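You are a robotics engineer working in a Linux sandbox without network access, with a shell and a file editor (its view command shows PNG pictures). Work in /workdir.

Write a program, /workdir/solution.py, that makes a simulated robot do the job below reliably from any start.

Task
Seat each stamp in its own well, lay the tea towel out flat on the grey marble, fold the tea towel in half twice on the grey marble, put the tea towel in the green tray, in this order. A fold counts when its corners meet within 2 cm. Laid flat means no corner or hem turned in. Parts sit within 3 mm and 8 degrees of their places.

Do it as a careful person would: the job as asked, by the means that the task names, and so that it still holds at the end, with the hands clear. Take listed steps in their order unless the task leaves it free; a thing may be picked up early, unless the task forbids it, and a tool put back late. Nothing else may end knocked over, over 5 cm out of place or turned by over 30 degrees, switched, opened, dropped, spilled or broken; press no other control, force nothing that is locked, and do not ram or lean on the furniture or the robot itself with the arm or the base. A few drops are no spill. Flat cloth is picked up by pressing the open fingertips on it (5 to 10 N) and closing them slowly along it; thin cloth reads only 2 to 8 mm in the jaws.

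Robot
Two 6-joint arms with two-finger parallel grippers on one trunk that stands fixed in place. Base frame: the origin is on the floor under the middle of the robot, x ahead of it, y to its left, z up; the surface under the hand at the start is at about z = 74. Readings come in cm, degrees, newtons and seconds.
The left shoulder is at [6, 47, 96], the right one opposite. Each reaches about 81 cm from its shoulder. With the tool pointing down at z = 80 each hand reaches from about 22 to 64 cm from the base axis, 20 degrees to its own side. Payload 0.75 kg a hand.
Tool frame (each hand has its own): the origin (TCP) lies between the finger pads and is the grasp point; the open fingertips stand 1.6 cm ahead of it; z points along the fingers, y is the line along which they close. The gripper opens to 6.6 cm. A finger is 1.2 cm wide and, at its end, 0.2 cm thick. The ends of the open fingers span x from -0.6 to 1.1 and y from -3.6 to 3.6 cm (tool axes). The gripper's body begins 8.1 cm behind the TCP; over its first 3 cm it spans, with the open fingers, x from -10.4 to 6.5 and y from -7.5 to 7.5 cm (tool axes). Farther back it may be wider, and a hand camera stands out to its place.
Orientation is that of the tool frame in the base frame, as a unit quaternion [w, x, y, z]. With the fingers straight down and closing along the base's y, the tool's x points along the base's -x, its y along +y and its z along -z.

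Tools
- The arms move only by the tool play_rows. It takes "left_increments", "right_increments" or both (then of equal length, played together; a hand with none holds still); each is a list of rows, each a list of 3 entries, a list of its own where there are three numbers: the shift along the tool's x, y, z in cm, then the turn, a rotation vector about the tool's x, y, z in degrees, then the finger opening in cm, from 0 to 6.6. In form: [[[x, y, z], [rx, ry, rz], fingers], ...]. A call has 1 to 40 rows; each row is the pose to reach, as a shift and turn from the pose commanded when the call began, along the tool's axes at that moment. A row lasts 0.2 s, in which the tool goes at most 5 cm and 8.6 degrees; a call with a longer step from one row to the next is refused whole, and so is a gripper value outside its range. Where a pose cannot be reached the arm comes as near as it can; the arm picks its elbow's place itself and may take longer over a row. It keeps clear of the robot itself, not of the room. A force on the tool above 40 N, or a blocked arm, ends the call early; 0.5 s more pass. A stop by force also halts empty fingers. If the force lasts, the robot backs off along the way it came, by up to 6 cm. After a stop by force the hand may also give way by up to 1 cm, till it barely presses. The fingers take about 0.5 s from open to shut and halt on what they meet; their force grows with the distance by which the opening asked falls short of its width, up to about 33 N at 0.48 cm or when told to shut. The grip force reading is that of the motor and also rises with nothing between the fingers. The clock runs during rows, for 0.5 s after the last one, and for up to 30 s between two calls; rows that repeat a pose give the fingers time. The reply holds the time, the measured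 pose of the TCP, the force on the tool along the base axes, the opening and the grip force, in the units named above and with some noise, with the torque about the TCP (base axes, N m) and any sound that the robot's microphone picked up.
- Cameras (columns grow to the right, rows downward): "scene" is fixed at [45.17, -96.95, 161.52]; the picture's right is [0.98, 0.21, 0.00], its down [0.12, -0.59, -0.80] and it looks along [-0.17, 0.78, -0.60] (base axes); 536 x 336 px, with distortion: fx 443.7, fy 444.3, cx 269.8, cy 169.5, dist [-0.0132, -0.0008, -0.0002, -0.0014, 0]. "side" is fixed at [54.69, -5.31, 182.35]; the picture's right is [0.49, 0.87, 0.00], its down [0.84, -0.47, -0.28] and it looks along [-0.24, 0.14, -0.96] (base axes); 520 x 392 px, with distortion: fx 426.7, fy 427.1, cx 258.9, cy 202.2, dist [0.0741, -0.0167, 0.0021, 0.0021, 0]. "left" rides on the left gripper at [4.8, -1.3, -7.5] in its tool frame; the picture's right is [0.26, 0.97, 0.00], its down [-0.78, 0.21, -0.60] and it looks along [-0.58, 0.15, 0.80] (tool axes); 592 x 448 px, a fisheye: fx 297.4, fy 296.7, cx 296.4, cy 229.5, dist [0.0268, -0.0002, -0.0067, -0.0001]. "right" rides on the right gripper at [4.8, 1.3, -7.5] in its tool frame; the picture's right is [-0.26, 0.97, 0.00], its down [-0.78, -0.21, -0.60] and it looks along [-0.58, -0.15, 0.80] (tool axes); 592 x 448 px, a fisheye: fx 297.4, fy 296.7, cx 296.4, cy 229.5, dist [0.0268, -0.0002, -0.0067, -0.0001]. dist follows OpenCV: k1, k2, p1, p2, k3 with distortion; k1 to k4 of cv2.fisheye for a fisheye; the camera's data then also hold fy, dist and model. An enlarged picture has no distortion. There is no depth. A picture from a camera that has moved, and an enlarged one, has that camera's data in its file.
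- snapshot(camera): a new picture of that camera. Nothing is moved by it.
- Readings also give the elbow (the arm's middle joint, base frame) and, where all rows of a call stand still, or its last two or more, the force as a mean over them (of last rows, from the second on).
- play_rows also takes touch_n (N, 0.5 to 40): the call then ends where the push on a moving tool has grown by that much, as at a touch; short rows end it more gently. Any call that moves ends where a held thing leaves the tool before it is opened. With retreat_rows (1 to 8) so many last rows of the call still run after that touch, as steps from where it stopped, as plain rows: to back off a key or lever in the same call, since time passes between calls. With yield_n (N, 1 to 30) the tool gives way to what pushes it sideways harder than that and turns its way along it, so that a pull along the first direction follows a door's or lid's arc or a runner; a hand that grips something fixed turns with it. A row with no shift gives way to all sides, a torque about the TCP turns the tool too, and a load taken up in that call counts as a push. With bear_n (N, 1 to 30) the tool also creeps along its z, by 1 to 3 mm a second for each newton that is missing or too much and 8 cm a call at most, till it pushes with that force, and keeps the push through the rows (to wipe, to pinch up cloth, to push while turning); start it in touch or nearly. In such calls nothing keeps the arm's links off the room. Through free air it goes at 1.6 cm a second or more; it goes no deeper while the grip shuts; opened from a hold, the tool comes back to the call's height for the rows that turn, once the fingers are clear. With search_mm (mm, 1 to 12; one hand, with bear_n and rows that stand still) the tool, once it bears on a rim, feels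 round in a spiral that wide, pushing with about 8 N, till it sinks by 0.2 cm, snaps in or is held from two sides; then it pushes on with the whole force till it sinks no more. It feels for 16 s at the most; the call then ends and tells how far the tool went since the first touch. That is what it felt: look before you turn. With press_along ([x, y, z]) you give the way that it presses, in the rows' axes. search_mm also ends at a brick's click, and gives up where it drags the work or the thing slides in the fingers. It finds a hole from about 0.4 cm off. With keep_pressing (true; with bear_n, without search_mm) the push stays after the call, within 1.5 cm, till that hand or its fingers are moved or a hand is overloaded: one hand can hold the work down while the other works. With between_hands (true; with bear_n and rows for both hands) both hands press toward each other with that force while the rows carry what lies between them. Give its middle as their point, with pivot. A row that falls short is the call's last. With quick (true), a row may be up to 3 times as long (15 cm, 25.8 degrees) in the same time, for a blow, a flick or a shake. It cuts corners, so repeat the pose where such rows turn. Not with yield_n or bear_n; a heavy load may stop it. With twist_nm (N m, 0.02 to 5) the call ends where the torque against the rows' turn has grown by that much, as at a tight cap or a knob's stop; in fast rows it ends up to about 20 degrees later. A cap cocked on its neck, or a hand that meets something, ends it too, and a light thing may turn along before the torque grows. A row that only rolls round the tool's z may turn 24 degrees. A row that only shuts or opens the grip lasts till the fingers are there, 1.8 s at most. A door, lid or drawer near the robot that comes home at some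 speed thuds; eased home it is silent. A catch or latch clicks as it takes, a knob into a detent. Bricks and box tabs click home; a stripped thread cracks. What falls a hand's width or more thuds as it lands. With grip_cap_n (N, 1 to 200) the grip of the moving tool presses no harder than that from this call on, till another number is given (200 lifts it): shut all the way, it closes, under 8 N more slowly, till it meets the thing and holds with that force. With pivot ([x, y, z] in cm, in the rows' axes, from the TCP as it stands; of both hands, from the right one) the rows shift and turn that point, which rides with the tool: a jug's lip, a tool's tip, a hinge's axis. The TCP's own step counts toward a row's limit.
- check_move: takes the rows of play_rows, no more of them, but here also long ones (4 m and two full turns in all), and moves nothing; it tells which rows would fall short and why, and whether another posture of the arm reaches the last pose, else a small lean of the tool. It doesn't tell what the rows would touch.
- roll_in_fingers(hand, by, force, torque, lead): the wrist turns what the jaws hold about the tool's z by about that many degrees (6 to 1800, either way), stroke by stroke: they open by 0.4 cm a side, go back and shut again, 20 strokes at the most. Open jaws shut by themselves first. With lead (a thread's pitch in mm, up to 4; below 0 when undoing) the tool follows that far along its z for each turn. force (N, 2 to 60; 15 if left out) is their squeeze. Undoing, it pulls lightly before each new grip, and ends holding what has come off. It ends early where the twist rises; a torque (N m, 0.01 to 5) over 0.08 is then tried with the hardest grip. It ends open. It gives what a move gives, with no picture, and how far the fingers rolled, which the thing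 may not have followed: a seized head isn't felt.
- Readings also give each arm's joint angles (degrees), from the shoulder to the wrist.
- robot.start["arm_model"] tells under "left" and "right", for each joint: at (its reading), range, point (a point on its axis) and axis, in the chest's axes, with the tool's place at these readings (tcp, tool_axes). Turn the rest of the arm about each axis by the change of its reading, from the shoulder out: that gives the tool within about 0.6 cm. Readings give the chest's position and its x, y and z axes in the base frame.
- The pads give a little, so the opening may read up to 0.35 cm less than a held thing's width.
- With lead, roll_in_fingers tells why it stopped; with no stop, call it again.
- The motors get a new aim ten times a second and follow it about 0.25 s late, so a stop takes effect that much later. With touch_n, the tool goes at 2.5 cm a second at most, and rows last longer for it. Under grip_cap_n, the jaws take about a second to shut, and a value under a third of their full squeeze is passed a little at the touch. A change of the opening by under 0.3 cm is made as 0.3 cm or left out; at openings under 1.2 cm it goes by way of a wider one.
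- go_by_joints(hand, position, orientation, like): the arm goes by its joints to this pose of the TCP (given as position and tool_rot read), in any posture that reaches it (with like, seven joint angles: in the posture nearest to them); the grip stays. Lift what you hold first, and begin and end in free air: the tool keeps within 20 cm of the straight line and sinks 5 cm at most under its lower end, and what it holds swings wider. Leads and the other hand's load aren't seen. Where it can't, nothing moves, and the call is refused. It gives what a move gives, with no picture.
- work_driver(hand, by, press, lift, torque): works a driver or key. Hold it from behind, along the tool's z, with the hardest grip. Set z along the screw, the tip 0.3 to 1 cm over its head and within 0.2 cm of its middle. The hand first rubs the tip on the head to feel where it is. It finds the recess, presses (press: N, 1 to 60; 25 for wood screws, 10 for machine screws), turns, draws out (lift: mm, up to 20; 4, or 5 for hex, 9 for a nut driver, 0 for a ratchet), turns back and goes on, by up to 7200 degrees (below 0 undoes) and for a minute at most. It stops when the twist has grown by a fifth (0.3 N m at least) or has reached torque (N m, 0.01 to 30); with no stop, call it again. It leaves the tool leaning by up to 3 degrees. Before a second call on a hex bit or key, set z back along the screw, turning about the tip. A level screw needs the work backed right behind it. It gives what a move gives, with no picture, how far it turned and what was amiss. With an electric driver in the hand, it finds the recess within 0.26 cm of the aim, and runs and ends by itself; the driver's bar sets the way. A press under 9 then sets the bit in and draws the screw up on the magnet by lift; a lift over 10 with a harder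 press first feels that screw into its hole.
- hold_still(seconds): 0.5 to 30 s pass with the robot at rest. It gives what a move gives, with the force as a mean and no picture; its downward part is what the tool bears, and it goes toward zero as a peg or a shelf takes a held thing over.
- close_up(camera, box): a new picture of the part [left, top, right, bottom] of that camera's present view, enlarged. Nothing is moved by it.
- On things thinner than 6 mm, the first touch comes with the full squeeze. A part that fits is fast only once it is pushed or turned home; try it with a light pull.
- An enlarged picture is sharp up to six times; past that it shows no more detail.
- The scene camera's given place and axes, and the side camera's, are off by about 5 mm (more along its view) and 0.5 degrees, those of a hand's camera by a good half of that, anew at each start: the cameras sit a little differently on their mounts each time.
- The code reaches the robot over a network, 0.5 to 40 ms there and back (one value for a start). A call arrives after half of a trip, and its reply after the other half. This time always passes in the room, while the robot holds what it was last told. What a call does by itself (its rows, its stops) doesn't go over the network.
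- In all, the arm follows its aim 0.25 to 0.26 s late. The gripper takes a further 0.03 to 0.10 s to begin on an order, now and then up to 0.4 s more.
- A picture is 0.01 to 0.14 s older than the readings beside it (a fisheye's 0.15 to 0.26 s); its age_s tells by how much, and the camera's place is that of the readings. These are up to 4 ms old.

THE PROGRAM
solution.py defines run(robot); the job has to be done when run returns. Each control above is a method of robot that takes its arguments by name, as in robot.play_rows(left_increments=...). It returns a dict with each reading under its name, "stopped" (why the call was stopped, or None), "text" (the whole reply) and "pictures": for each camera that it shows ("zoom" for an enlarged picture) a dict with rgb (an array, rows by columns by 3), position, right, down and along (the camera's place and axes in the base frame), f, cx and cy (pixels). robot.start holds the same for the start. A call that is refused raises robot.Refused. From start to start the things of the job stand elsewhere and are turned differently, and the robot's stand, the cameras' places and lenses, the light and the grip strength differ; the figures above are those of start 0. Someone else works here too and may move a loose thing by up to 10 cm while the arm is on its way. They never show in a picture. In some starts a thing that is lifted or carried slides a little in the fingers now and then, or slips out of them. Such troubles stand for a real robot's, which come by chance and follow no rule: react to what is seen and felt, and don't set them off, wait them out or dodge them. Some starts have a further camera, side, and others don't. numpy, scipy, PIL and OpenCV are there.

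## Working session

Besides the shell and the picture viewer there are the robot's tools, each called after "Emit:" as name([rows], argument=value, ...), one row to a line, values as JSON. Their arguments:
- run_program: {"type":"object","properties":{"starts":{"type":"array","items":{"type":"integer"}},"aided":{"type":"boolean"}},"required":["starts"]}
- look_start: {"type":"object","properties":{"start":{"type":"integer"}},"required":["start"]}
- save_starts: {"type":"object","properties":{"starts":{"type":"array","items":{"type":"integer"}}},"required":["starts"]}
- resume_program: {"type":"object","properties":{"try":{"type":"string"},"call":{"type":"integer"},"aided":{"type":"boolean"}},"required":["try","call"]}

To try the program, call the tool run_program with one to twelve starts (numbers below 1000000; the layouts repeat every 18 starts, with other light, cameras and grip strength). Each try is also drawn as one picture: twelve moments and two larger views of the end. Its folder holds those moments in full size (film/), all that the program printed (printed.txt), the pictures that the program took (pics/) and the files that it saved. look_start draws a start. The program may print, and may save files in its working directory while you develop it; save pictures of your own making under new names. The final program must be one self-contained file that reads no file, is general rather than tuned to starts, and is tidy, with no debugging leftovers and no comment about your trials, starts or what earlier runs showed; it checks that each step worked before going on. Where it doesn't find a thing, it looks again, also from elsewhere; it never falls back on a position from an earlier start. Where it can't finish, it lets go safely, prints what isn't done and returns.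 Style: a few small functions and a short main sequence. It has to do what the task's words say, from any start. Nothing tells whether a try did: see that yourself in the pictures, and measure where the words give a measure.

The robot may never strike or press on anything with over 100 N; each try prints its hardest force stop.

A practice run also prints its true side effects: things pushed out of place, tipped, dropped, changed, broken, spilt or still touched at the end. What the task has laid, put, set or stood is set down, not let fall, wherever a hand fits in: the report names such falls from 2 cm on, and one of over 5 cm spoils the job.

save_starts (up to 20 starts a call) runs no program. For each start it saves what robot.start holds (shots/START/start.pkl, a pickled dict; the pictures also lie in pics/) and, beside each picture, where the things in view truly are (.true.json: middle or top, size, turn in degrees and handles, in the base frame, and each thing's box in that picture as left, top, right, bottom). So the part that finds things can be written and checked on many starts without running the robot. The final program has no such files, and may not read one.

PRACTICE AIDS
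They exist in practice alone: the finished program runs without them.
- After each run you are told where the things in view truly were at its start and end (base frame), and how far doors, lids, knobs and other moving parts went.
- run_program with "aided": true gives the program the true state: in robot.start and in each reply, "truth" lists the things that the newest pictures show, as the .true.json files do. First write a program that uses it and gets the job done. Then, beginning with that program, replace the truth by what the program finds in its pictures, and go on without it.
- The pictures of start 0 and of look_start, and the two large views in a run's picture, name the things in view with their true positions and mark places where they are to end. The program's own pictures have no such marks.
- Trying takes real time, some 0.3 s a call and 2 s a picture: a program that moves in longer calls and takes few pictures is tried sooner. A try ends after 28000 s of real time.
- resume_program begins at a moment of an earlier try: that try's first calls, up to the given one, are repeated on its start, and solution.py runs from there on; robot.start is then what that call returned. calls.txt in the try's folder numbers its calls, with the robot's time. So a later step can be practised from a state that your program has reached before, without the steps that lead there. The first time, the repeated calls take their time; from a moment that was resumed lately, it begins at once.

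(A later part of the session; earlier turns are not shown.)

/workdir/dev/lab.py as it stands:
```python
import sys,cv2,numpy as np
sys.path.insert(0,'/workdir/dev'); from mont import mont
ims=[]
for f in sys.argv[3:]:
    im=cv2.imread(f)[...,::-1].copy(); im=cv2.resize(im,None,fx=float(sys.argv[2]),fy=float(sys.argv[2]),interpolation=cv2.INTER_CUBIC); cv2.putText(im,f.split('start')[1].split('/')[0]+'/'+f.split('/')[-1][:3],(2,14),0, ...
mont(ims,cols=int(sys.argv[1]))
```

View /workdir/runs/084_start218/film.png

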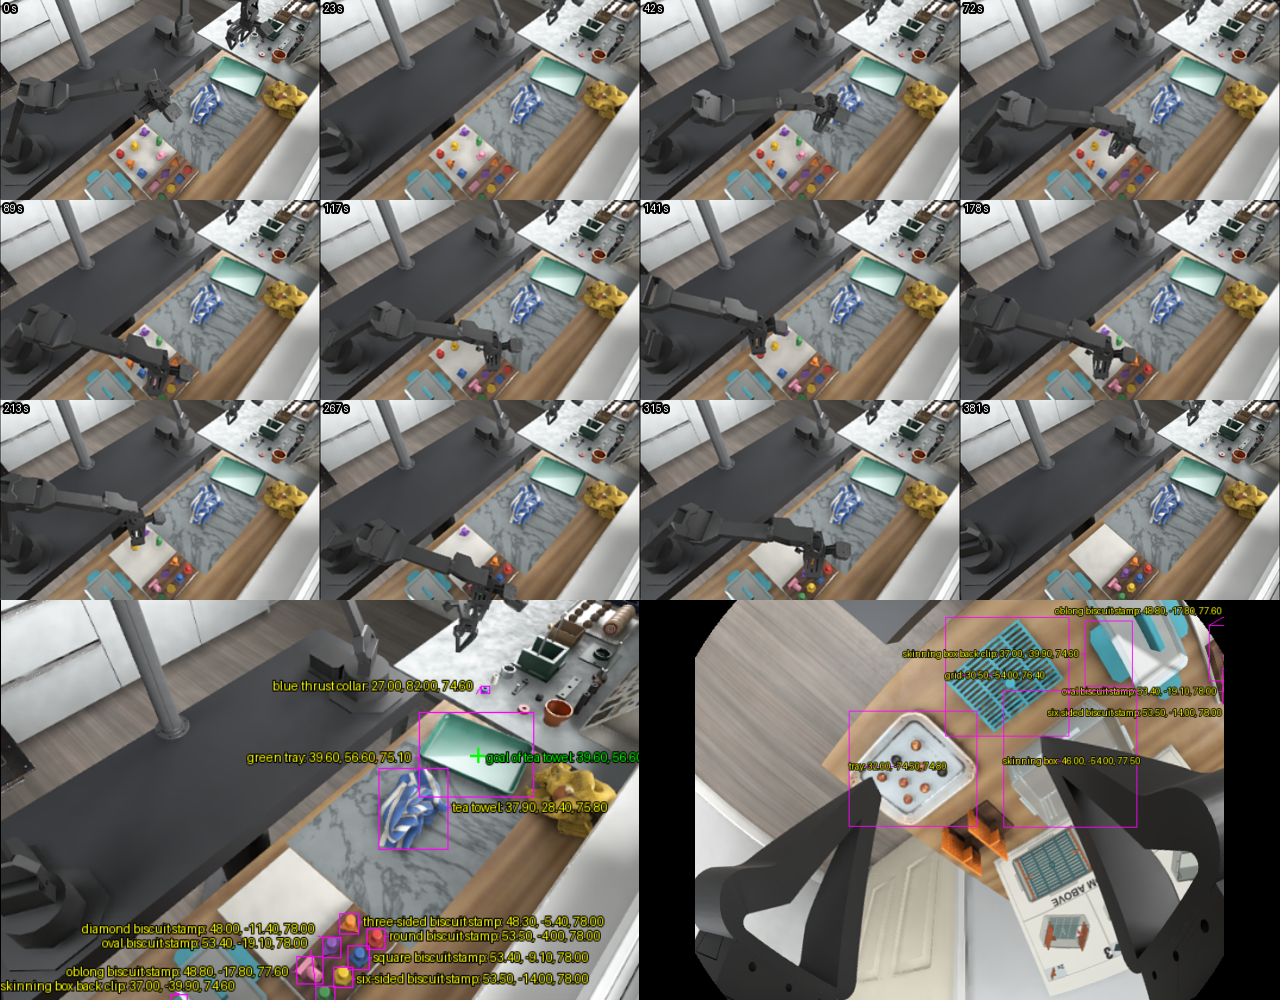

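```bash
cd /workdir; for s in 218 219; do ls runs/084_start$s/pics/*.png | xargs -n1 basename | tr '\n' ' '; echo; done; sed -n 25,75p runs/084_start218/calls.txt | cut -c1-150; cat dev/mont.py
```

```text
000_left.png 000_right.png 000_scene.png 000_side.png 005_left.png 008_left.png 012_left.png 015_left.png 019_left.png 022_left.png 027_right.png 031_right.png 034_right.png 038_right.png 041_right.png 045_right.png 050_right.png 053_zoom.png 057_right.png 060_zoom.png 070_zoom.png 085_zoom.png 088_zoom.png 092_zoom.png 102_zoom.png 117_zoom.png 120_zoom.png 124_right.png 127_right.png 131_zoom.png 140_zoom.png 155_zoom.png 158_zoom.png 162_zoom.png 171_zoom.png 185_zoom.png 188_zoom.png 192_zoom.png 201_zoom.png 215_zoom.png 218_zoom.png 221_zoom.png 230_zoom.png 244_zoom.png 247_zoom.png 251_zoom.png 259_zoom.png 273_zoom.png 277_zoom.png 280_right.png 283_right.png 286_right.png 289_right.png 293_right.png 296_right.png 299_zoom.png 310_right.png 313_zoom.png 316_right.png 319_zoom.png 322_right.png 326_zoom.png 329_right.png 
000_left.png 000_right.png 000_scene.png 000_side.png 004_left.png 008_left.png 011_left.png 015_left.png 018_left.png 022_left.png 027_right.png 030_right.png 034_right.png 037_right.png 041_right.png 044_right.png 050_right.png 053_zoom.png 058_right.png 061_zoom.png 071_zoom.png 083_zoom.png 102_right.png 106_zoom.png 110_zoom.png 119_zoom.png 132_zoom.png 135_zoom.png 139_right.png 142_right.png 146_zoom.png 155_zoom.png 169_zoom.png 173_zoom.png 176_zoom.png 185_zoom.png 197_zoom.png 201_zoom.png 204_zoom.png 213_zoom.png 226_zoom.png 229_zoom.png 233_zoom.png 241_zoom.png 254_zoom.png 258_zoom.png 261_zoom.png 270_zoom.png 282_zoom.png 286_zoom.png 289_right.png 292_zoom.png 295_right.png 298_right.png 302_zoom.png 305_right.png 
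25 30.1 s hold_still
26 30.1 s snapshot
27 32.1 s go_by_joints
28 33.1 s hold_still
29 33.1 s snapshot
30 35.1 s go_by_joints
31 36.1 s hold_still
32 36.2 s snapshot
33 38.7 s go_by_joints
34 39.7 s hold_still
35 39.8 s snapshot
36 41.7 s go_by_joints
37 42.7 s hold_still
38 42.8 s snapshot
39 45.3 s go_by_joints
40 51.2 s go_by_joints
41 52.3 s hold_still
42 52.3 s snapshot
43 55.0 s play_rows
44 56.0 s hold_still
45 56.1 s close_up
46 60.7 s play_rows
47 61.7 s hold_still
48 61.7 s snapshot
49 63.8 s play_rows
50 64.8 s hold_still
51 64.8 s close_up
52 67.0 s play_rows
53 68.1 s play_rows
54 69.2 s play_rows
55 71.0 s play_rows
56 72.5 s play_rows
57 74.6 s play_rows
58 75.7 s hold_still
59 75.7 s close_up
60 76.8 s play_rows
61 77.9 s play_rows
62 79.0 s play_rows
63 80.6 s play_rows
64 82.1 s play_rows
65 83.7 s play_rows
66 86.0 s play_rows
67 87.4 s play_rows
68 88.3 s play_rows
69 89.2 s play_rows
70 90.3 s hold_still
71 90.3 s close_up
72 92.2 s play_rows
73 93.3 s hold_still
74 93.3 s close_up
75 98.2 s play_rows
import sys, numpy as np
from PIL import Image, ImageDraw
def mont(files,out='/tmp/a.png',cols=3,scale=1.0):
    ims=[Image.open(f).convert('RGB') if isinstance(f,str) else Image.fromarray(f) for f in files]
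    ims=[i.resize((int(i.width*scale),int(i.height*scale)),Image.LANCZOS) for i in ims]
    w=max(i.width for i in ims);h=max(i.height for i in ims)
    rows=(len(ims)+cols-1)//cols
    M=Image.new('RGB',(w*min(cols,len(ims)),h*rows))
    for k,i in enumerate(ims):
        if isinstance(files[k],str): ImageDraw.Draw(i).text((2,2),files[k].split('/')[-1][:-4],fill=(255,0,255))
        M.paste(i,((k%cols)*w,(k//cols)*h))
    M.save(out)
if __name__=='__main__':
    mont(sys.argv[3:],cols=int(sys.argv[1]),scale=float(sys.argv[2]))
```

```bash
cd /workdir; P=runs/084_start218/pics; Q=runs/084_start219/pics; python3 dev/lab.py 4 0.6 $P/053_zoom.png $P/060_zoom.png $P/070_zoom.png $P/085_zoom.png $P/088_zoom.png $P/299_zoom.png $P/313_zoom.png $P/310_right.png $Q/053_zoom.png $Q/061_zoom.png $Q/071_zoom.png $Q/083_zoom.png $Q/102_right.png $Q/286_zoom.png $Q/292_zoom.png $Q/289_right.png; python3 -c "
from PIL import Image; print(Image.open('/tmp/a.png').size)"
```

```text
(1420, 1420)
```

View /tmp/a.png

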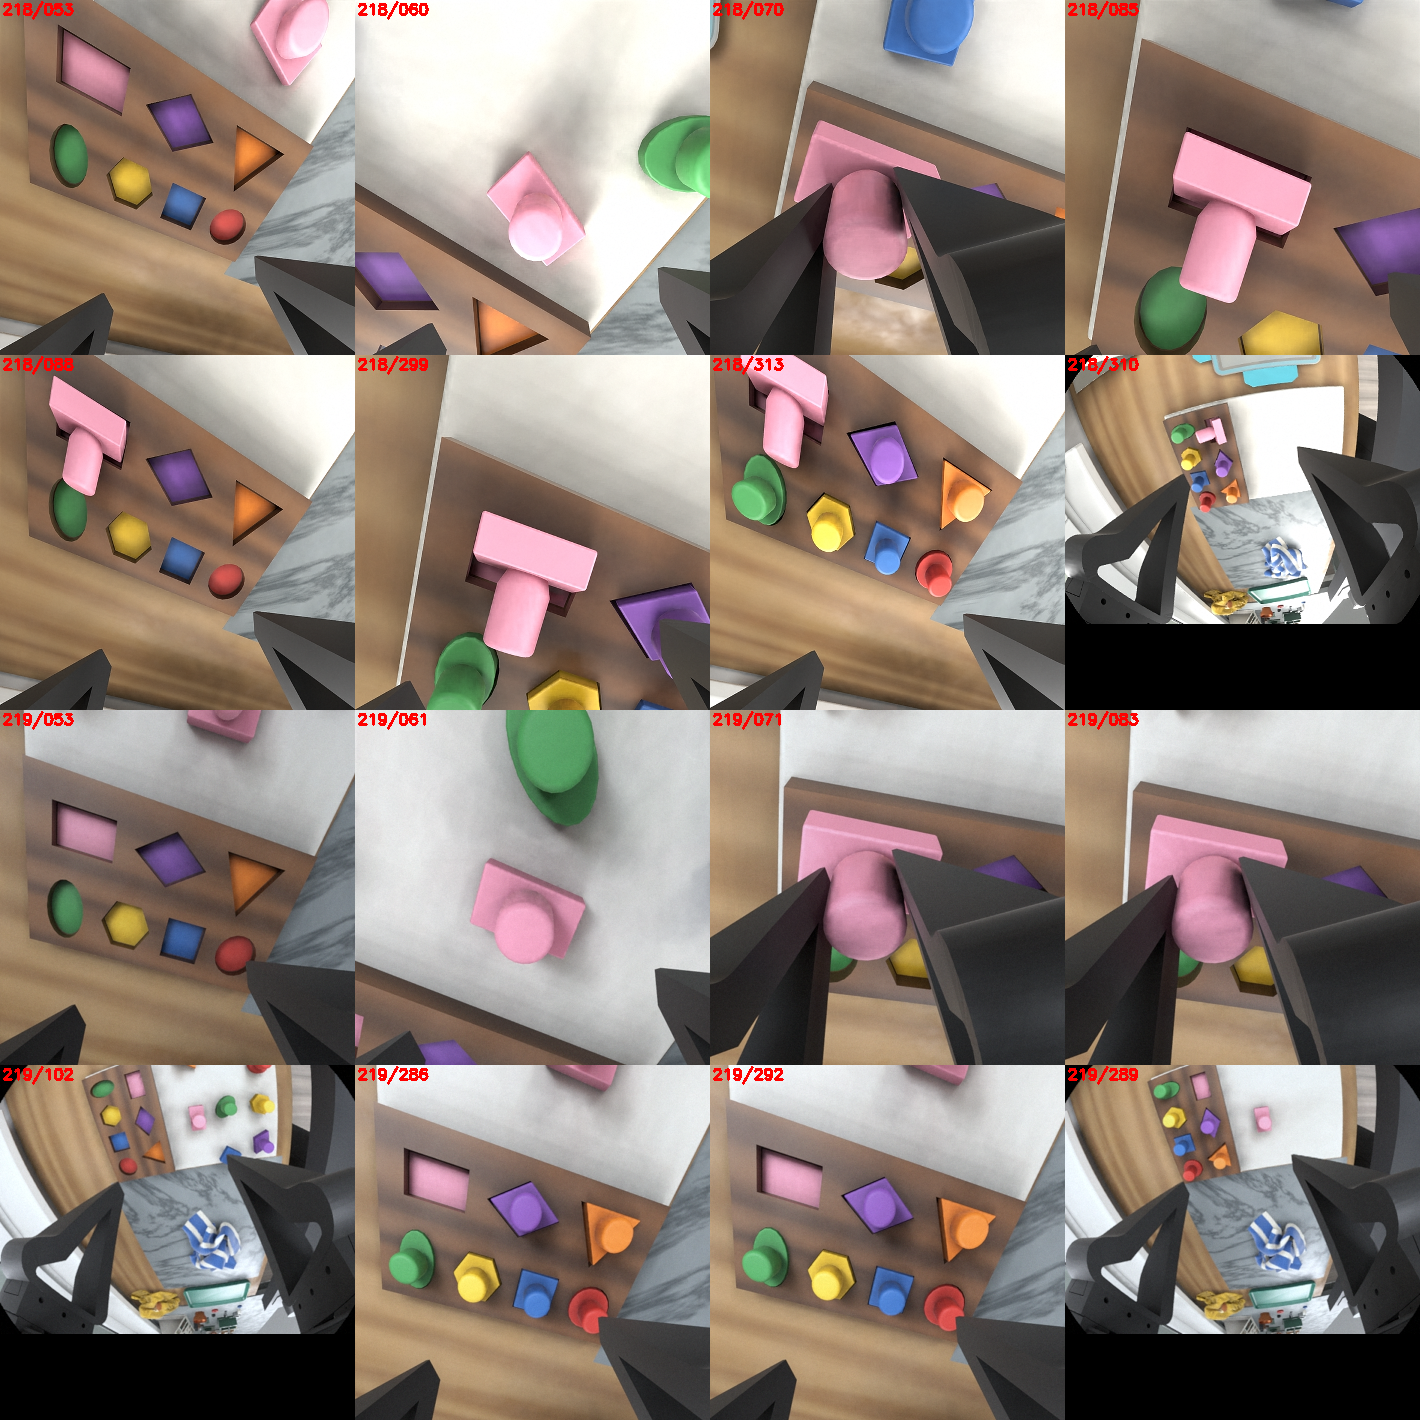

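```bash
cd /workdir; ls dev; for s in 233 123 121 216 225 226 217 224; do echo "=== $s"; grep -v -E "come_down|pinch|lift|stretch|carry_edge|take_corner|take_long|let_go|find_tray|  tray|right band|trail" runs/084_start$s/log.txt | sed -E 's/\[\[.*\]\]//' | cut -c1-150; done
```

```text
__pycache__
brief.py
build.py
cal1.py
cal2.py
cal3.py
cal4.py
chain.py
chain2.py
chain3.py
col1.py
col2.py
colours.py
dbg.py
driver.py
ed.py
embed.py
ev1.py
f2geo.py
f2pred.py
f2stage.py
flats.py
fr1.py
geo1.py
geo2.py
gt.pkl
h1.py
h2.py
h3.py
h4.py
hems.py
lab.py
layouts.py
lib.py
main.py
midline.py
mock.py
mont.py
shear.py
skew.py
src
src_051
src_053
src_064
src_067
src_069
src_070
src_071
src_072
src_073
src_077
src_079
src_080
src_082
src_083
t1.py
t2.py
t3.py
t4.py
uv.py
zoom.py
=== 233
[309s] stamps left []
[328s/511] survey sides [23.62 12.83 20.52 13.49] misfit 17.14 17.14 hem 1  0.21 top 80.6
[468s/982] survey sides [43.05 30.84 42.77 31.  ] misfit 0.82 12.23 hem 1  0.97 top 75.0
     skew -2.08
[479s/996] slide right [28.81  5.88] [ 0.03 -1.7 ]  0.98 top 74.9
[489s/1012] survey sides [42.92 30.74 42.48 31.2 ] misfit 0.77 12.38 hem 1  0.98 top 74.9
     line [28.4  12.16] [55.11 12.49] 17
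   note: 501.2 play_rows ["right hand out of reach, approached as far as the arm can: row 3 (row 3: the arm would meet the robot's body; short by 0.3 
[543s/1183] see_folded sides [30.91 20.39 31.03 20.89] misfit 1.23  0.5 top 76.4 MAX 31.8 01/23 0.7 0.6 03/12 31.3 31.7
     line [29.72  7.13] [46.72  7.35] 1
[592s/1332] see_folded sides [20.86 15.53 20.55 15.82] misfit 1.12  0.25 top 75.8 MAX 1.6 01/23 0.9 0.6 03/12 1.3 1.0
    end  76.3 MAX 0.8 01/23 0.7 0.8 03/12 0.7 0.7
done
=== 123
[296s] stamps left []
[316s/502] survey sides [22.78  8.46 24.41 12.03] misfit 16.72 15.4 hem -1  0.2 top 80.0
   note: 353.5 play_rows ['stopped in row 10 (left hand): the held thing left the tool; the commanded pose is now the measured one']
the arms were held up; starting anew
[368s/670] survey sides [15.41 12.64 18.5  15.2 ] misfit 21.07 21.07 hem 1  0.2 top 80.2
[413s/846] survey sides [12.5  10.36 12.26 11.86] misfit 23.49 23.49 hem -1  0.12 top 82.3
[469s/1127] survey sides [16.65 15.23 11.87 16.68] misfit 23.79 23.79 hem 1  0.15 top 81.2
[573s/1526] survey sides [42.88 18.44 42.66 17.95] misfit 9.42 2.57 hem 1  0.57 top 77.0
[702s/1946] survey sides [42.83 28.69 42.58 29.73] misfit 1.25 11.25 hem -1  0.93 top 76.2
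     skew 0.32
     line [29.   13.53] [53.99 12.31] 19
[760s/2232] see_folded sides [31.35 20.04 31.51 20.44] misfit 1.51  0.49 top 76.5 MAX 32.1 01/23 1.1 0.5 03/12 31.7 31.6
     line [29.46  8.04] [46.46  8.25] 1
[812s/2473] see_folded sides [20.39 16.67 23.21 14.32] misfit 1.28  0.26 top 77.5 MAX 2.1 01/23 1.7 0.5 03/12 1.9 1.4
    end  77.1 MAX 2.3 01/23 1.4 0.5 03/12 2.0 1.3
done
=== 121
the three-sided stamp was not seen standing where it was expected; looking again
[311s] stamps left []
[331s/530] survey sides [22.59  9.73 26.35 11.02] misfit 15.74 15.55 hem -1  0.21 top 79.0
   note: 387.7 play_rows ['stopped in row 3 (left hand): the held thing left the tool; the commanded pose is now the measured one']
[490s/1036] survey sides [49.38 31.47 19.48 25.54] misfit 17.94 17.94 hem 1  0.57 top 78.6
[623s/1498] survey sides [40.47 28.56 43.69 32.05] misfit 3.19 13.04 hem 1  0.91 top 76.5
[760s/1890] survey sides [43.07 31.15 42.46 30.73] misfit 1.21 12.35 hem -1  0.98 top 75.2
     skew -0.94
     line [27.93 12.21] [54.63 13.13] 15
[812s/2162] see_folded sides [31.6  20.53 33.62 20.46] misfit 2.63  0.51 top 76.1 MAX 33.7 01/23 2.5 3.5 03/12 31.3 31.3
     line [28.93  6.95] [45.93  6.92] 0
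[862s/2388] see_folded sides [19.83 17.71 22.72 15.98] misfit 2.01  0.28 top 77.1 MAX 4.0 01/23 3.1 2.6 03/12 2.5 4.0
    end  76.5 MAX 3.0 01/23 2.7 2.5 03/12 2.7 3.0
not done: a neat first fold, a neat second fold
=== 216
[292s] stamps left []
[312s/528] survey sides [18.64 20.83 20.58 15.87] misfit 18.59 18.59 hem -1  0.24 top 79.0
[321s/549] slide left [42.33 14.17] [-4.67 -7.86]  0.3 top 79.2
[329s/563] survey sides [30.43 13.37 32.16 14.57] misfit 12.94 9.52 hem -1  0.3 top 79.2
   note: 355.9 play_rows ['stopped in row 20 (right hand): the held thing left the tool; the commanded pose is now the measured one']
[368s] pull_off_tray raised the towel slipped out of the fingers
the towel slipped out of the fingers; starting anew
[383s/695] survey sides [24.89 18.79 34.4  16.29] misfit 13.78 13.78 hem -1  0.37 top 78.0
   note: 414.9 play_rows ['stopped in row 21 (right hand): the held thing left the tool; the commanded pose is now the measured one']
[427s] pull_off_tray raised the towel slipped out of the fingers
the towel slipped out of the fingers; starting anew
[442s/813] survey sides [39.07 16.55 38.41 14.47] misfit 12.1 5.67 hem -1  0.38 top 77.8
[483s/1021] pull_off_tray None  0.25 top 80.5
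[492s/1036] survey sides [19.65 14.76 30.   15.85] misfit 17.81 17.81 hem 1  0.25 top 80.5
[565s/1313] survey sides [19.02 13.59 18.1  15.93] misfit 19.0 19.0 hem 1  0.21 top 80.8
[621s/1523] survey sides [17.57 14.69 19.07 14.24] misfit 19.41 19.41 hem -1  0.21 top 81.2
   note: 691.3 play_rows ['stopped in row 4 (right hand): the held thing left the tool; the commanded pose is now the measured one']
[779s/2148] survey sides [42.65 30.07 40.38 30.72] misfit 1.86 12.01 hem 1  0.92 top 77.2
     skew -0.14
[791s/2170] slide right [28.21  6.45] [ 0.29 -1.7 ]  0.92 top 76.7
[800s/2188] survey sides [41.93 29.57 41.15 31.21] misfit 1.45 12.39 hem 1  0.92 top 76.7
     line [27.86 13.11] [54.4  13.91] 28
[855s/2434] see_folded sides [31.65 19.45 34.57 20.22] misfit 3.37  0.51 top 76.8 MAX 33.8 01/23 2.8 3.6 03/12 31.0 31.0
     line [30.68  7.13] [47.68  7.28] 1
[912s/2643] see_folded sides [19.38 17.05 18.81 16.84] misfit 2.46  0.26 top 76.9 MAX 4.4 01/23 2.1 3.2 03/12 4.4 1.1
    end  77.1 MAX 3.5 01/23 1.9 3.0 03/12 3.5 1.2
not done: a neat first fold, a neat second fold
=== 225
the diamond stamp did not go into its well; looking again
[368s] stamps left []
[387s/647] survey sides [20.05  8.14 25.62 13.98] misfit 17.5 17.5 hem -1  0.2 top 79.5
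[489s/989] survey sides [49.47 28.1   0.04 34.14] misfit 32.89 32.89 hem 1  0.48 top 76.9
[586s/1344] survey sides [47.58 26.55 24.67 23.02] misfit 13.95 13.95 hem 1  0.57 top 76.8
[687s/1704] survey sides [47.46  3.42 40.42 29.81] misfit 20.6 11.32 hem 1  0.58 top 77.2
[829s/2318] survey sides [43.05 29.39 41.38 31.4 ] misfit 1.43 12.54 hem 1  0.95 top 75.8
     skew 0.17
     line [29.05 13.  ] [55.43 13.  ] 20
[885s/2509] see_folded sides [30.38 20.52 32.09 20.56] misfit 1.45  0.49 top 76.8 MAX 32.0 01/23 2.7 1.2 03/12 30.8 31.4
     line [30.21  7.41] [47.2   7.92] 2
[933s/2650] see_folded sides [19.03 15.8  21.67 15.98] misfit 2.29  0.27 top 77.3 MAX 4.2 01/23 2.6 0.9 03/12 4.2 0.8
    end  78.0 MAX 4.6 01/23 3.1 0.9 03/12 4.6 0.8
not done: a neat second fold
=== 226
the six-sided stamp was not seen standing where it was expected; looking again
[320s] stamps left []
[340s/563] survey sides [22.59  7.08 24.4  15.53] misfit 17.78 15.54 hem -1  0.21 top 79.9
[442s/933] survey sides [52.97 36.5  12.07 25.68] misfit 23.64 23.64 hem 1  0.53 top 76.9
   note: 501.0 play_rows ['stopped in row 4 (right hand): the held thing left the tool; the commanded pose is now the measured one']
[592s/1574] survey sides [40.97 28.84 42.58 31.65] misfit 3.07 12.73 hem 1  0.93 top 76.1
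[676s/1802] survey sides [42.45 30.93 43.31 30.7 ] misfit 0.77 12.17 hem 1  0.98 top 75.6
     skew 0.25
[687s/1814] slide right [29.88  6.59] [ 0.  -1.7]  0.97 top 75.4
[697s/1826] survey sides [42.47 30.55 42.99 30.99] misfit 0.61 12.23 hem 1  0.97 top 75.4
     line [29.58 13.26] [56.07 13.68] 20
[756s/2041] see_folded sides [30.94 20.07 31.43 20.9 ] misfit 1.49  0.52 top 76.3 MAX 32.3 01/23 4.3 1.3 03/12 31.2 31.1
     line [29.57  8.06] [46.57  7.76] -1
[805s/2389] see_folded sides [20.39 16.95 20.45 15.52] misfit 1.42  0.27 top 77.0 MAX 4.5 01/23 4.5 0.8 03/12 1.2 4.1
    end  78.3 MAX 7.1 01/23 7.1 0.9 03/12 3.7 4.2
done
=== 217
the three-sided stamp was not seen standing where it was expected; looking again
[313s] stamps left []
[333s/533] survey sides [18.49 14.91 21.5  17.2 ] misfit 18.7 18.7 hem -1  0.21 top 81.6
[475s/986] survey sides [43.67 30.94 42.97 30.79] misfit 0.67 12.18 hem 1  0.98 top 75.1
     skew -1.81
[504s/1060] tug [ 7.5 -9. ]  0.84 top 78.2
[514s/1076] survey sides [37.5  26.14 44.48 31.61] misfit 4.08 12.7 hem 1  0.84 top 78.2
     line [30.16 12.61] [53.68 19.2 ] 24
   note: 533.2 play_rows ['right hand out of reach, approached as far as the arm can: row 2 (row 2: joint 2 at its end (1 is at the shoulder); short b
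   note: 535.0 play_rows ['right hand out of reach, approached as far as the arm can: row 2 (row 2: joint 2 at its end (1 is at the shoulder); short b
[562s/1234] see_folded sides [31.49 23.64 31.51 19.87] misfit 2.01  0.51 top 76.3 MAX 33.0 01/23 2.5 1.8 03/12 31.3 31.3
the first fold came out crooked
[577s/1252] survey sides [31.35 22.28 32.22 21.66] misfit 8.81 8.81 hem -1  0.51 top 76.3
[635s/1437] survey sides [19.54 10.83 13.74 13.55] misfit 22.35 22.35 hem 1  0.16 top 80.6
the towel is not where it was expected; starting anew
[765s/1806] survey sides [19.17  9.3  17.78  8.96] misfit 19.24 19.24 hem 1  0.14 top 83.4
[821s/2145] survey sides [15.89 12.5  12.18 11.23] misfit 23.55 23.55 hem -1  0.13 top 81.8
[869s/2419] survey sides [17.04 11.63 18.55 20.22] misfit 19.82 19.82 hem -1  0.2 top 81.8
the towel could not be laid flat
not done: the towel
=== 224
[301s] stamps left []
[319s/536] survey sides [23.93 11.84 21.67 13.94] misfit 16.25 16.25 hem 1  0.21 top 80.0
[452s/1015] survey sides [45.05 30.79 41.67 30.9 ] misfit 1.73 12.15 hem 1  0.97 top 75.3
[582s/1501] survey sides [44.07 31.13 42.1  30.8 ] misfit 0.98 12.33 hem 1  0.97 top 75.6
     skew -1.83
     line [29.14  3.69] [55.88  2.96] 6
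[641s/1688] see_folded sides [30.9  20.2  31.39 22.86] misfit 1.82  0.5 top 76.4 MAX 32.0 01/23 1.0 1.8 03/12 31.1 31.8
     line [29.67  2.63] [46.67  2.6 ] 0
[688s/1821] see_folded sides [20.7  15.8  22.19 16.73] misfit 1.62  0.26 top 76.6 MAX 2.7 01/23 2.0 1.4 03/12 1.1 2.7
the second fold came out crooked
[702s/1840] survey sides [21.47 16.05 21.88 16.23] misfit 16.41 16.41 hem -1  0.26 top 76.6
the towel is not where it was expected; starting anew
[768s/2192] survey sides [ 7.84 14.34 18.05 13.31] misfit 26.89 26.89 hem -1  0.15 top 81.0
[816s/2430] survey sides [16.8  11.96 16.59 14.21] misfit 20.16 20.16 hem 1  0.17 top 79.9
[891s/2709] survey sides [20.29 16.17 18.77 11.79] misfit 18.48 18.48 hem 1  0.21 top 79.6
the towel could not be laid flat
not done: the towel
```

```bash
cd /workdir; cat dev/src/f_fold.py
```

```text
# ---------------------------------------------------------------- folding the towel

SCOOP_LEAN = 42


def ridge_turn(site, hand, spot, yaw, least=0):
    """The turn with which a hand pinches up a ridge along a bearing, leaning clear of the robot's body; None if it cannot."""
    most = min(8.7 * (spot[0] - site.edge - 5.3), 40 if hand == "right" else 26)
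    return pinch_turn(hand, spot, yaw, [yaw], min(least, most), most)


def far_turn(site, spot, yaw):
    """The same for the left hand, which may turn toward its own heading to reach farther."""
    return next((turn for less in range(0, 25, 4) if (turn := ridge_turn(site, "left", spot, yaw - less)) is not None), None)


def slant_for(site, spot, square, most):
    """The least yaw to the left of square to the hems with which the right hand can pinch at a spot, or else the greatest."""
    return next((square + slant for slant in range(9, most, 2) if ridge_turn(site, "right", spot, square + slant) is not None), square + most)


def take_line(arms, site, near, far, yaw, width, force):
    """Pinch up a ridge at both ends of a fold's line at once, and ease it off the marble."""
    ends, turns = {"left": far, "right": near}, {"left": far_turn(site, far, yaw)}
    if turns["left"] is not None:
        turns["right"] = ridge_turn(site, "right", near, yaw, max(lean_of(turns["left"]) - 6, 18))
    if turns.get("right") is None:
        raise Trouble("the towel lies out of reach")
    for hand in sorted(HANDS, key=lambda hand: norm(arms.goal(hand)[0][:2] - ends[hand])):
        arms.jump(hand, *tips_at(hand, at(ends[hand] - 2 * SIGN[hand] * way(yaw), TABLE + 9), yaw, 12 * (hand == "right"))[:2])
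    empty = HANDS[::-1]
    for opening in (width, min(width + 0.8, OPEN), min(width + 1.6, OPEN)):
        for hand in empty:
            point = at(ends[hand], TABLE + 0.75) - turns[hand].apply(TIPS)
            arms.move(hand, point + [0, 0, 3.5], turns[hand], opening)
            arms.lower_onto(hand, point, turns[hand], within=0.08)
        pinch(arms, empty, force, 6)
        lift(arms, empty, by=1.2)
        empty = [hand for hand in empty if not holds_cloth(arms, hand)]
        if not empty:
            return
    raise Trouble("the fingers did not catch the towel")


def on_middle(towel, spot, outward, hem):
    """The place on the towel's middle line, beside the white stripe nearest to a spot, just inside the hem that lies outward."""
    outward = towel.stripe_way(spot, outward)
    side = way(bearing(outward) + 90)
    beside = side * np.sign(side @ hem) * WHITE_STRIPE / 2
    spot = towel.end_of(spot, outward) - 2.2 * outward
    return towel.white_stripe(spot - beside, side) + beside


def close_view(arms, hand, spot):
    return Towel([view_from_above(arms, hand, spot, 88, 0, box(spot, 8))], spot - 10, spot + 10)


def middle_line(towel, hem):
    """For each hand its end of the line across the towel's middle, as measured from the left edge."""
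    middle = towel.places.mean(0)
    across = towel.stripe_way(middle, [1, 0])
    along = way(bearing(across) + 90)
    middle = towel.end_of(middle, along) - BLUE_LENGTH / 2 * along
    return {hand: on_middle(towel, middle - SIGN[hand] * 12 * across, -SIGN[hand] * across, hem * along) for hand in HANDS}


def tug(arms, site, towel, shift):
    """Swing the towel round by the near part of its right hem, which may then lie on the board."""
    _, far, near, _ = towel.quadrilateral()
    hem = unit(far - near)
    spot, yaw = near + 4.5 * hem + 1.5 * way(bearing(hem) + 90), bearing(hem) + 90
    grip = reach_for(site, "right", np.maximum(spot, [0, site.low + 1]), yaw)
    arms.park("left")
    arms.jump("right", *tips_at("right", at(spot, TABLE + 12), yaw)[:2])
    if not grip or not pick_up(arms, "right", *grip, 4.2, astride=0.3):
        raise Trouble("the hem of the towel was not caught")
    stages = (0.3, 3.5), (0.9, 4.5), (1, 2.3)
    carry(arms, {"right": [tips_at("right", at(spot + share * shift, TABLE + z), yaw + 1.5 * share * norm(shift)) for share, z in stages]}, 1.2)
    let_go(arms, "right")


def bring_into_reach(arms, site, towel, hem):
    """Shift the flat towel as little as will let the right hand reach the near end of its middle line; gives that line's ends."""
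    for _ in range(4):
        ends = middle_line(towel, hem)
        near, square = ends["right"], bearing(ends["left"] - ends["right"])
        shifts = [vec(max(site.edge + 8.5 - near[0], 0) * (by > 0), -by) for by in np.arange(0, 14, 0.5)]
        shift = next((shift for shift in shifts if slant_for(site, near + shift + [0, 0.6], square, 21) < square + 21), shifts[-1])
        if not shift.any():
            return ends
        if shift[1] < -4.5:
            tug(arms, site, towel, shift[1] * vec(-0.75, 0.9))
        else:
            slide(arms, "right", np.maximum(near - [0, 7], [site.edge + 7, site.low + 2]), shift - [0, 0.7])
        towel = survey(arms, site, 11)
    raise Trouble("the towel could not be brought into reach")


def carry_line(arms, span, stages, lean=0, tilt=0, step=1.8, **options):
    """Take the line between the hands through stages of its middle, its bearing and its height.
    The hands lean from their shoulders, but the right one along the line if a tilt is given."""
    def stop(hand, middle, line, z):
        leaning = (tilt, line) if tilt and hand == "right" else (lean,)
        return tips_at(hand, at(middle - SIGN[hand] * span / 2 * way(line), TABLE + z), line, *leaning)
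    carry(arms, {hand: [stop(hand, *stage) for stage in stages] for hand in HANDS}, step, **options)


def raise_line(arms, near, far, height, place, turned, lean=0, tilt=0):
    """Lift the towel by a line until it hangs double, and take that line to a place, turned to a bearing."""
    middle, line = (near + far) / 2, bearing(far - near)
    carry_line(arms, norm(far - near), [(middle, line, 6), (middle - [0, tilt / 9], line, height)], 0, tilt)
    carry_line(arms, norm(far - near), [((middle + place) / 2, (line + turned) / 2, height), (place, turned, height)], lean, tilt)


def lay_outward(arms, site, near, far, depth, lane, reach, tilt=0):
    """Hang the doubled towel before the worktop, and draw it up over the edge until its fold is so far from that."""
    raise_line(arms, near, far, depth + 3.5, vec(site.edge + 10, lane), 90, 12, tilt)
    carry_line(arms, norm(far - near), [(vec(site.edge + x, lane), 90, z) for x, z in over_edge(depth, reach)], 12, tilt)
    let_go(arms, *HANDS, ahead=(2, 0))
    return vec(site.edge + reach - depth / 2 + 1, lane)


def lay_rightward(arms, site, near, far):
    """Lay the doubled towel down with a brisk pull from the left, so that its fold faces the right hand."""
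    span, end = norm(far - near), max(site.low + 2.5, 1)
    x = site.edge + 7 + span / 2
    raise_line(arms, near, far, 23.5, vec(x, end + 24), 0)
    arms.wait(1.5)
    carry_line(arms, span, [(vec(x, end + y), 0, z) for y, z in ((19.5, 21.6), (14, 18.3), (8.5, 13), (3.5, 6.5))], step=14, quick=True)
    carry_line(arms, span, [(vec(x, end), 0, 1.4)])
    let_go(arms, *HANDS, ahead=(0, -1.5))
    return vec(x, end + 10)


def see_folded(arms, site, near, size, hand="left", yaw=0):
    arms.park(OTHER[hand])
    picture = overlook(arms, hand, box(near, np.divide(size, 2) + 2), yaw)
    return Towel([picture], np.maximum(near - 20, [0, site.low - 1]), near + 20, TABLE + 0.3)


def fold_across(arms, site, towel):
    """Bring the short edges of the flat towel together; gives how it then lies, and the way its fold faces.
    Where the weave is skewed, the fold's line is turned against that."""
    hem, against = towel.hem_end(), np.interp(towel.skew(), (-1.2, 0), (0, 0.6))
    ends = bring_into_reach(arms, site, towel, hem)
    square = bearing(ends["left"] - ends["right"])
    for hand in HANDS:
        ends[hand] = on_middle(close_view(arms, hand, ends[hand]), ends[hand], -SIGN[hand] * way(square), hem * way(square + 90))
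    near, line = ends["right"] + (0.3 + against) * way(square + 90), unit(ends["left"] - ends["right"])
    yaw = slant_for(site, near, square, 25)
    fars = ends["left"] + (0.65 - against) * way(square + 90) - np.outer(np.arange(0, 8, 0.5), line)
    far = next((far for far in fars if far_turn(site, far, yaw) is not None), fars[-1])
    take_line(arms, site, near, far, yaw, 3.4, 8)
    far = far + max(WIDTH - 3.8 - norm(ends["left"] - near), 0) * line
    lane = max(site.low + WIDTH / 2 + 2.4, 3)
    if lane < 10:
        middle, facing = lay_outward(arms, site, near, far, LENGTH / 2 - 1.2, lane, 26.5), 0
    else:
        middle, facing = lay_rightward(arms, site, near, far), -90
    return see_folded(arms, site, middle, (LENGTH / 2, WIDTH)[::1 if facing == 0 else -1]), facing, hem


def second_line(arms, site, half, facing, hem):
    """The ends of the line across the doubled towel, whose fold faces along a bearing: at its hems and at that fold.
    The hand that is to pinch the hems finds their middle with its own camera."""
    a, b, c, d = half.quadrilateral(facing + 90)
    crest, hems = sorted([(a + b) / 2, (c + d) / 2], key=lambda spot: -spot @ way(facing))
    ahead = unit(unit(crest - hems) + way(bearing(half.stripe_way((crest + hems) / 2, way(facing + 90), 9)) - 90))
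    spot, side = hems + (3 - (hem > 0)) * ahead, way(bearing(ahead) + (90 if facing == 0 else -90))
    view = see_folded(arms, site, spot, np.abs(WIDTH * side) + 4, "right" if facing == 0 else "left", facing)
    spot = (view.end_of(spot, side) + view.end_of(spot, -side)) / 2 + 0.12 * side
    return spot, spot + 17 * ahead


def fold_along(arms, site, half, facing, hem):
    """Fold the doubled towel once more, square to its first fold."""
    near, far = second_line(arms, site, half, facing, hem)[::1 if facing == 0 else -1]
    take_line(arms, site, near, far, bearing(far - near), 6.4, 10)
    lane = min(site.marble[1] - 3, 13)
    middle = lay_outward(arms, site, near, far - 0.3 * unit(far - near), WIDTH / 2 - 2.5, lane, 17.5, 18)
    return see_folded(arms, site, middle, (WIDTH / 2, LENGTH / 2))


def scooping(line, lean=SCOOP_LEAN):
    """The turn of the left hand that slants down toward a fold from along a bearing."""
    return tool(line - 90, lean, line + 180)


def scoop(arms, crest, line, depth, width=3.6):
    """Slide the lower finger of the slanting left hand under a fold, coming from along a bearing, and shut the fingers."""
    turn = scooping(line)
    lower = turn.apply(TIPS + [0, width / 2, 0])
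    path = [(at(crest + out * way(line), TABLE + z) - lower, turn, width) for out, z in ((2, 8), (2, 1.5), (1.2, 0.2), (-depth, 0.2))]
    arms.jump("left", *path[0][:2])
    arms.follow({"left": path[:2]})
    arms.follow({"left": path[2:]}, step=0.5)
    arms.follow({"left": [(arms.goal("left")[0] + share * 0.6 * turn.apply([0, width / 2, 0]), None, width * (1 - share))
                          for share in (0.25, 0.5, 0.75, 1, 1, 1)]})
    return lift(arms, ["left"], by=2)


def put_in_tray(arms, site, packet):
    """Draw the folded towel by the middle of its last fold round toward the tray, and over the rim into it."""
    site.tray, site.tray_turn = find_tray(arms, site.tray)
    middle, _, _, across = packet.frame()
    crest, line, ahead = packet.end_of(middle, across), bearing(across), site.tray_turn + 90
    skew = next((skew for skew in range(0, 60, 5) if room(
        "left", at(crest + 2 * way(line + skew), TABLE + 2) - scooping(line + skew).apply(TIPS), scooping(line + skew)) > 8), 60)
    if not any(scoop(arms, crest, line + skew, depth) for depth in (1.0, 1.8, 2.6)):
        raise Trouble("the folded towel was not caught")
    path = [(crest + [1.5, 2], 3, 12), (crest + [4, 8], 3, 42), (site.tray - 20 * way(ahead) + [1, 0], 4, ahead - 17)]
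    path += [(site.tray + out * way(ahead), z, ahead - 4) for out, z in ((-10, 7), (0, 5), (6.7, 2.2))]
    turns = [scooping(toward + skew, lean) for (_, _, toward), lean in zip(path, [SCOOP_LEAN] * 5 + [25])]
    carry(arms, {"left": [(at(place, TABLE + z) - turn.apply(TIPS), turn, None) for (place, z, _), turn in zip(path, turns)]}, 1.5)
    arms.follow({"left": [(None, None, 1.2)] * 3 + [(arms.goal("left")[0] - turns[-1].apply([0, 0, 6]), None, None)]}, step=1)
    stowed = Towel([overlook(arms, "left", box(site.tray, TRAY / 2 + 1), -90)], site.tray - 24, site.tray + 24, TRAY_FLOOR + 0.3)
    if np.mean(site.off_tray(stowed.places) < 0) < 0.8:
        raise Trouble("the towel did not go into the tray")
```

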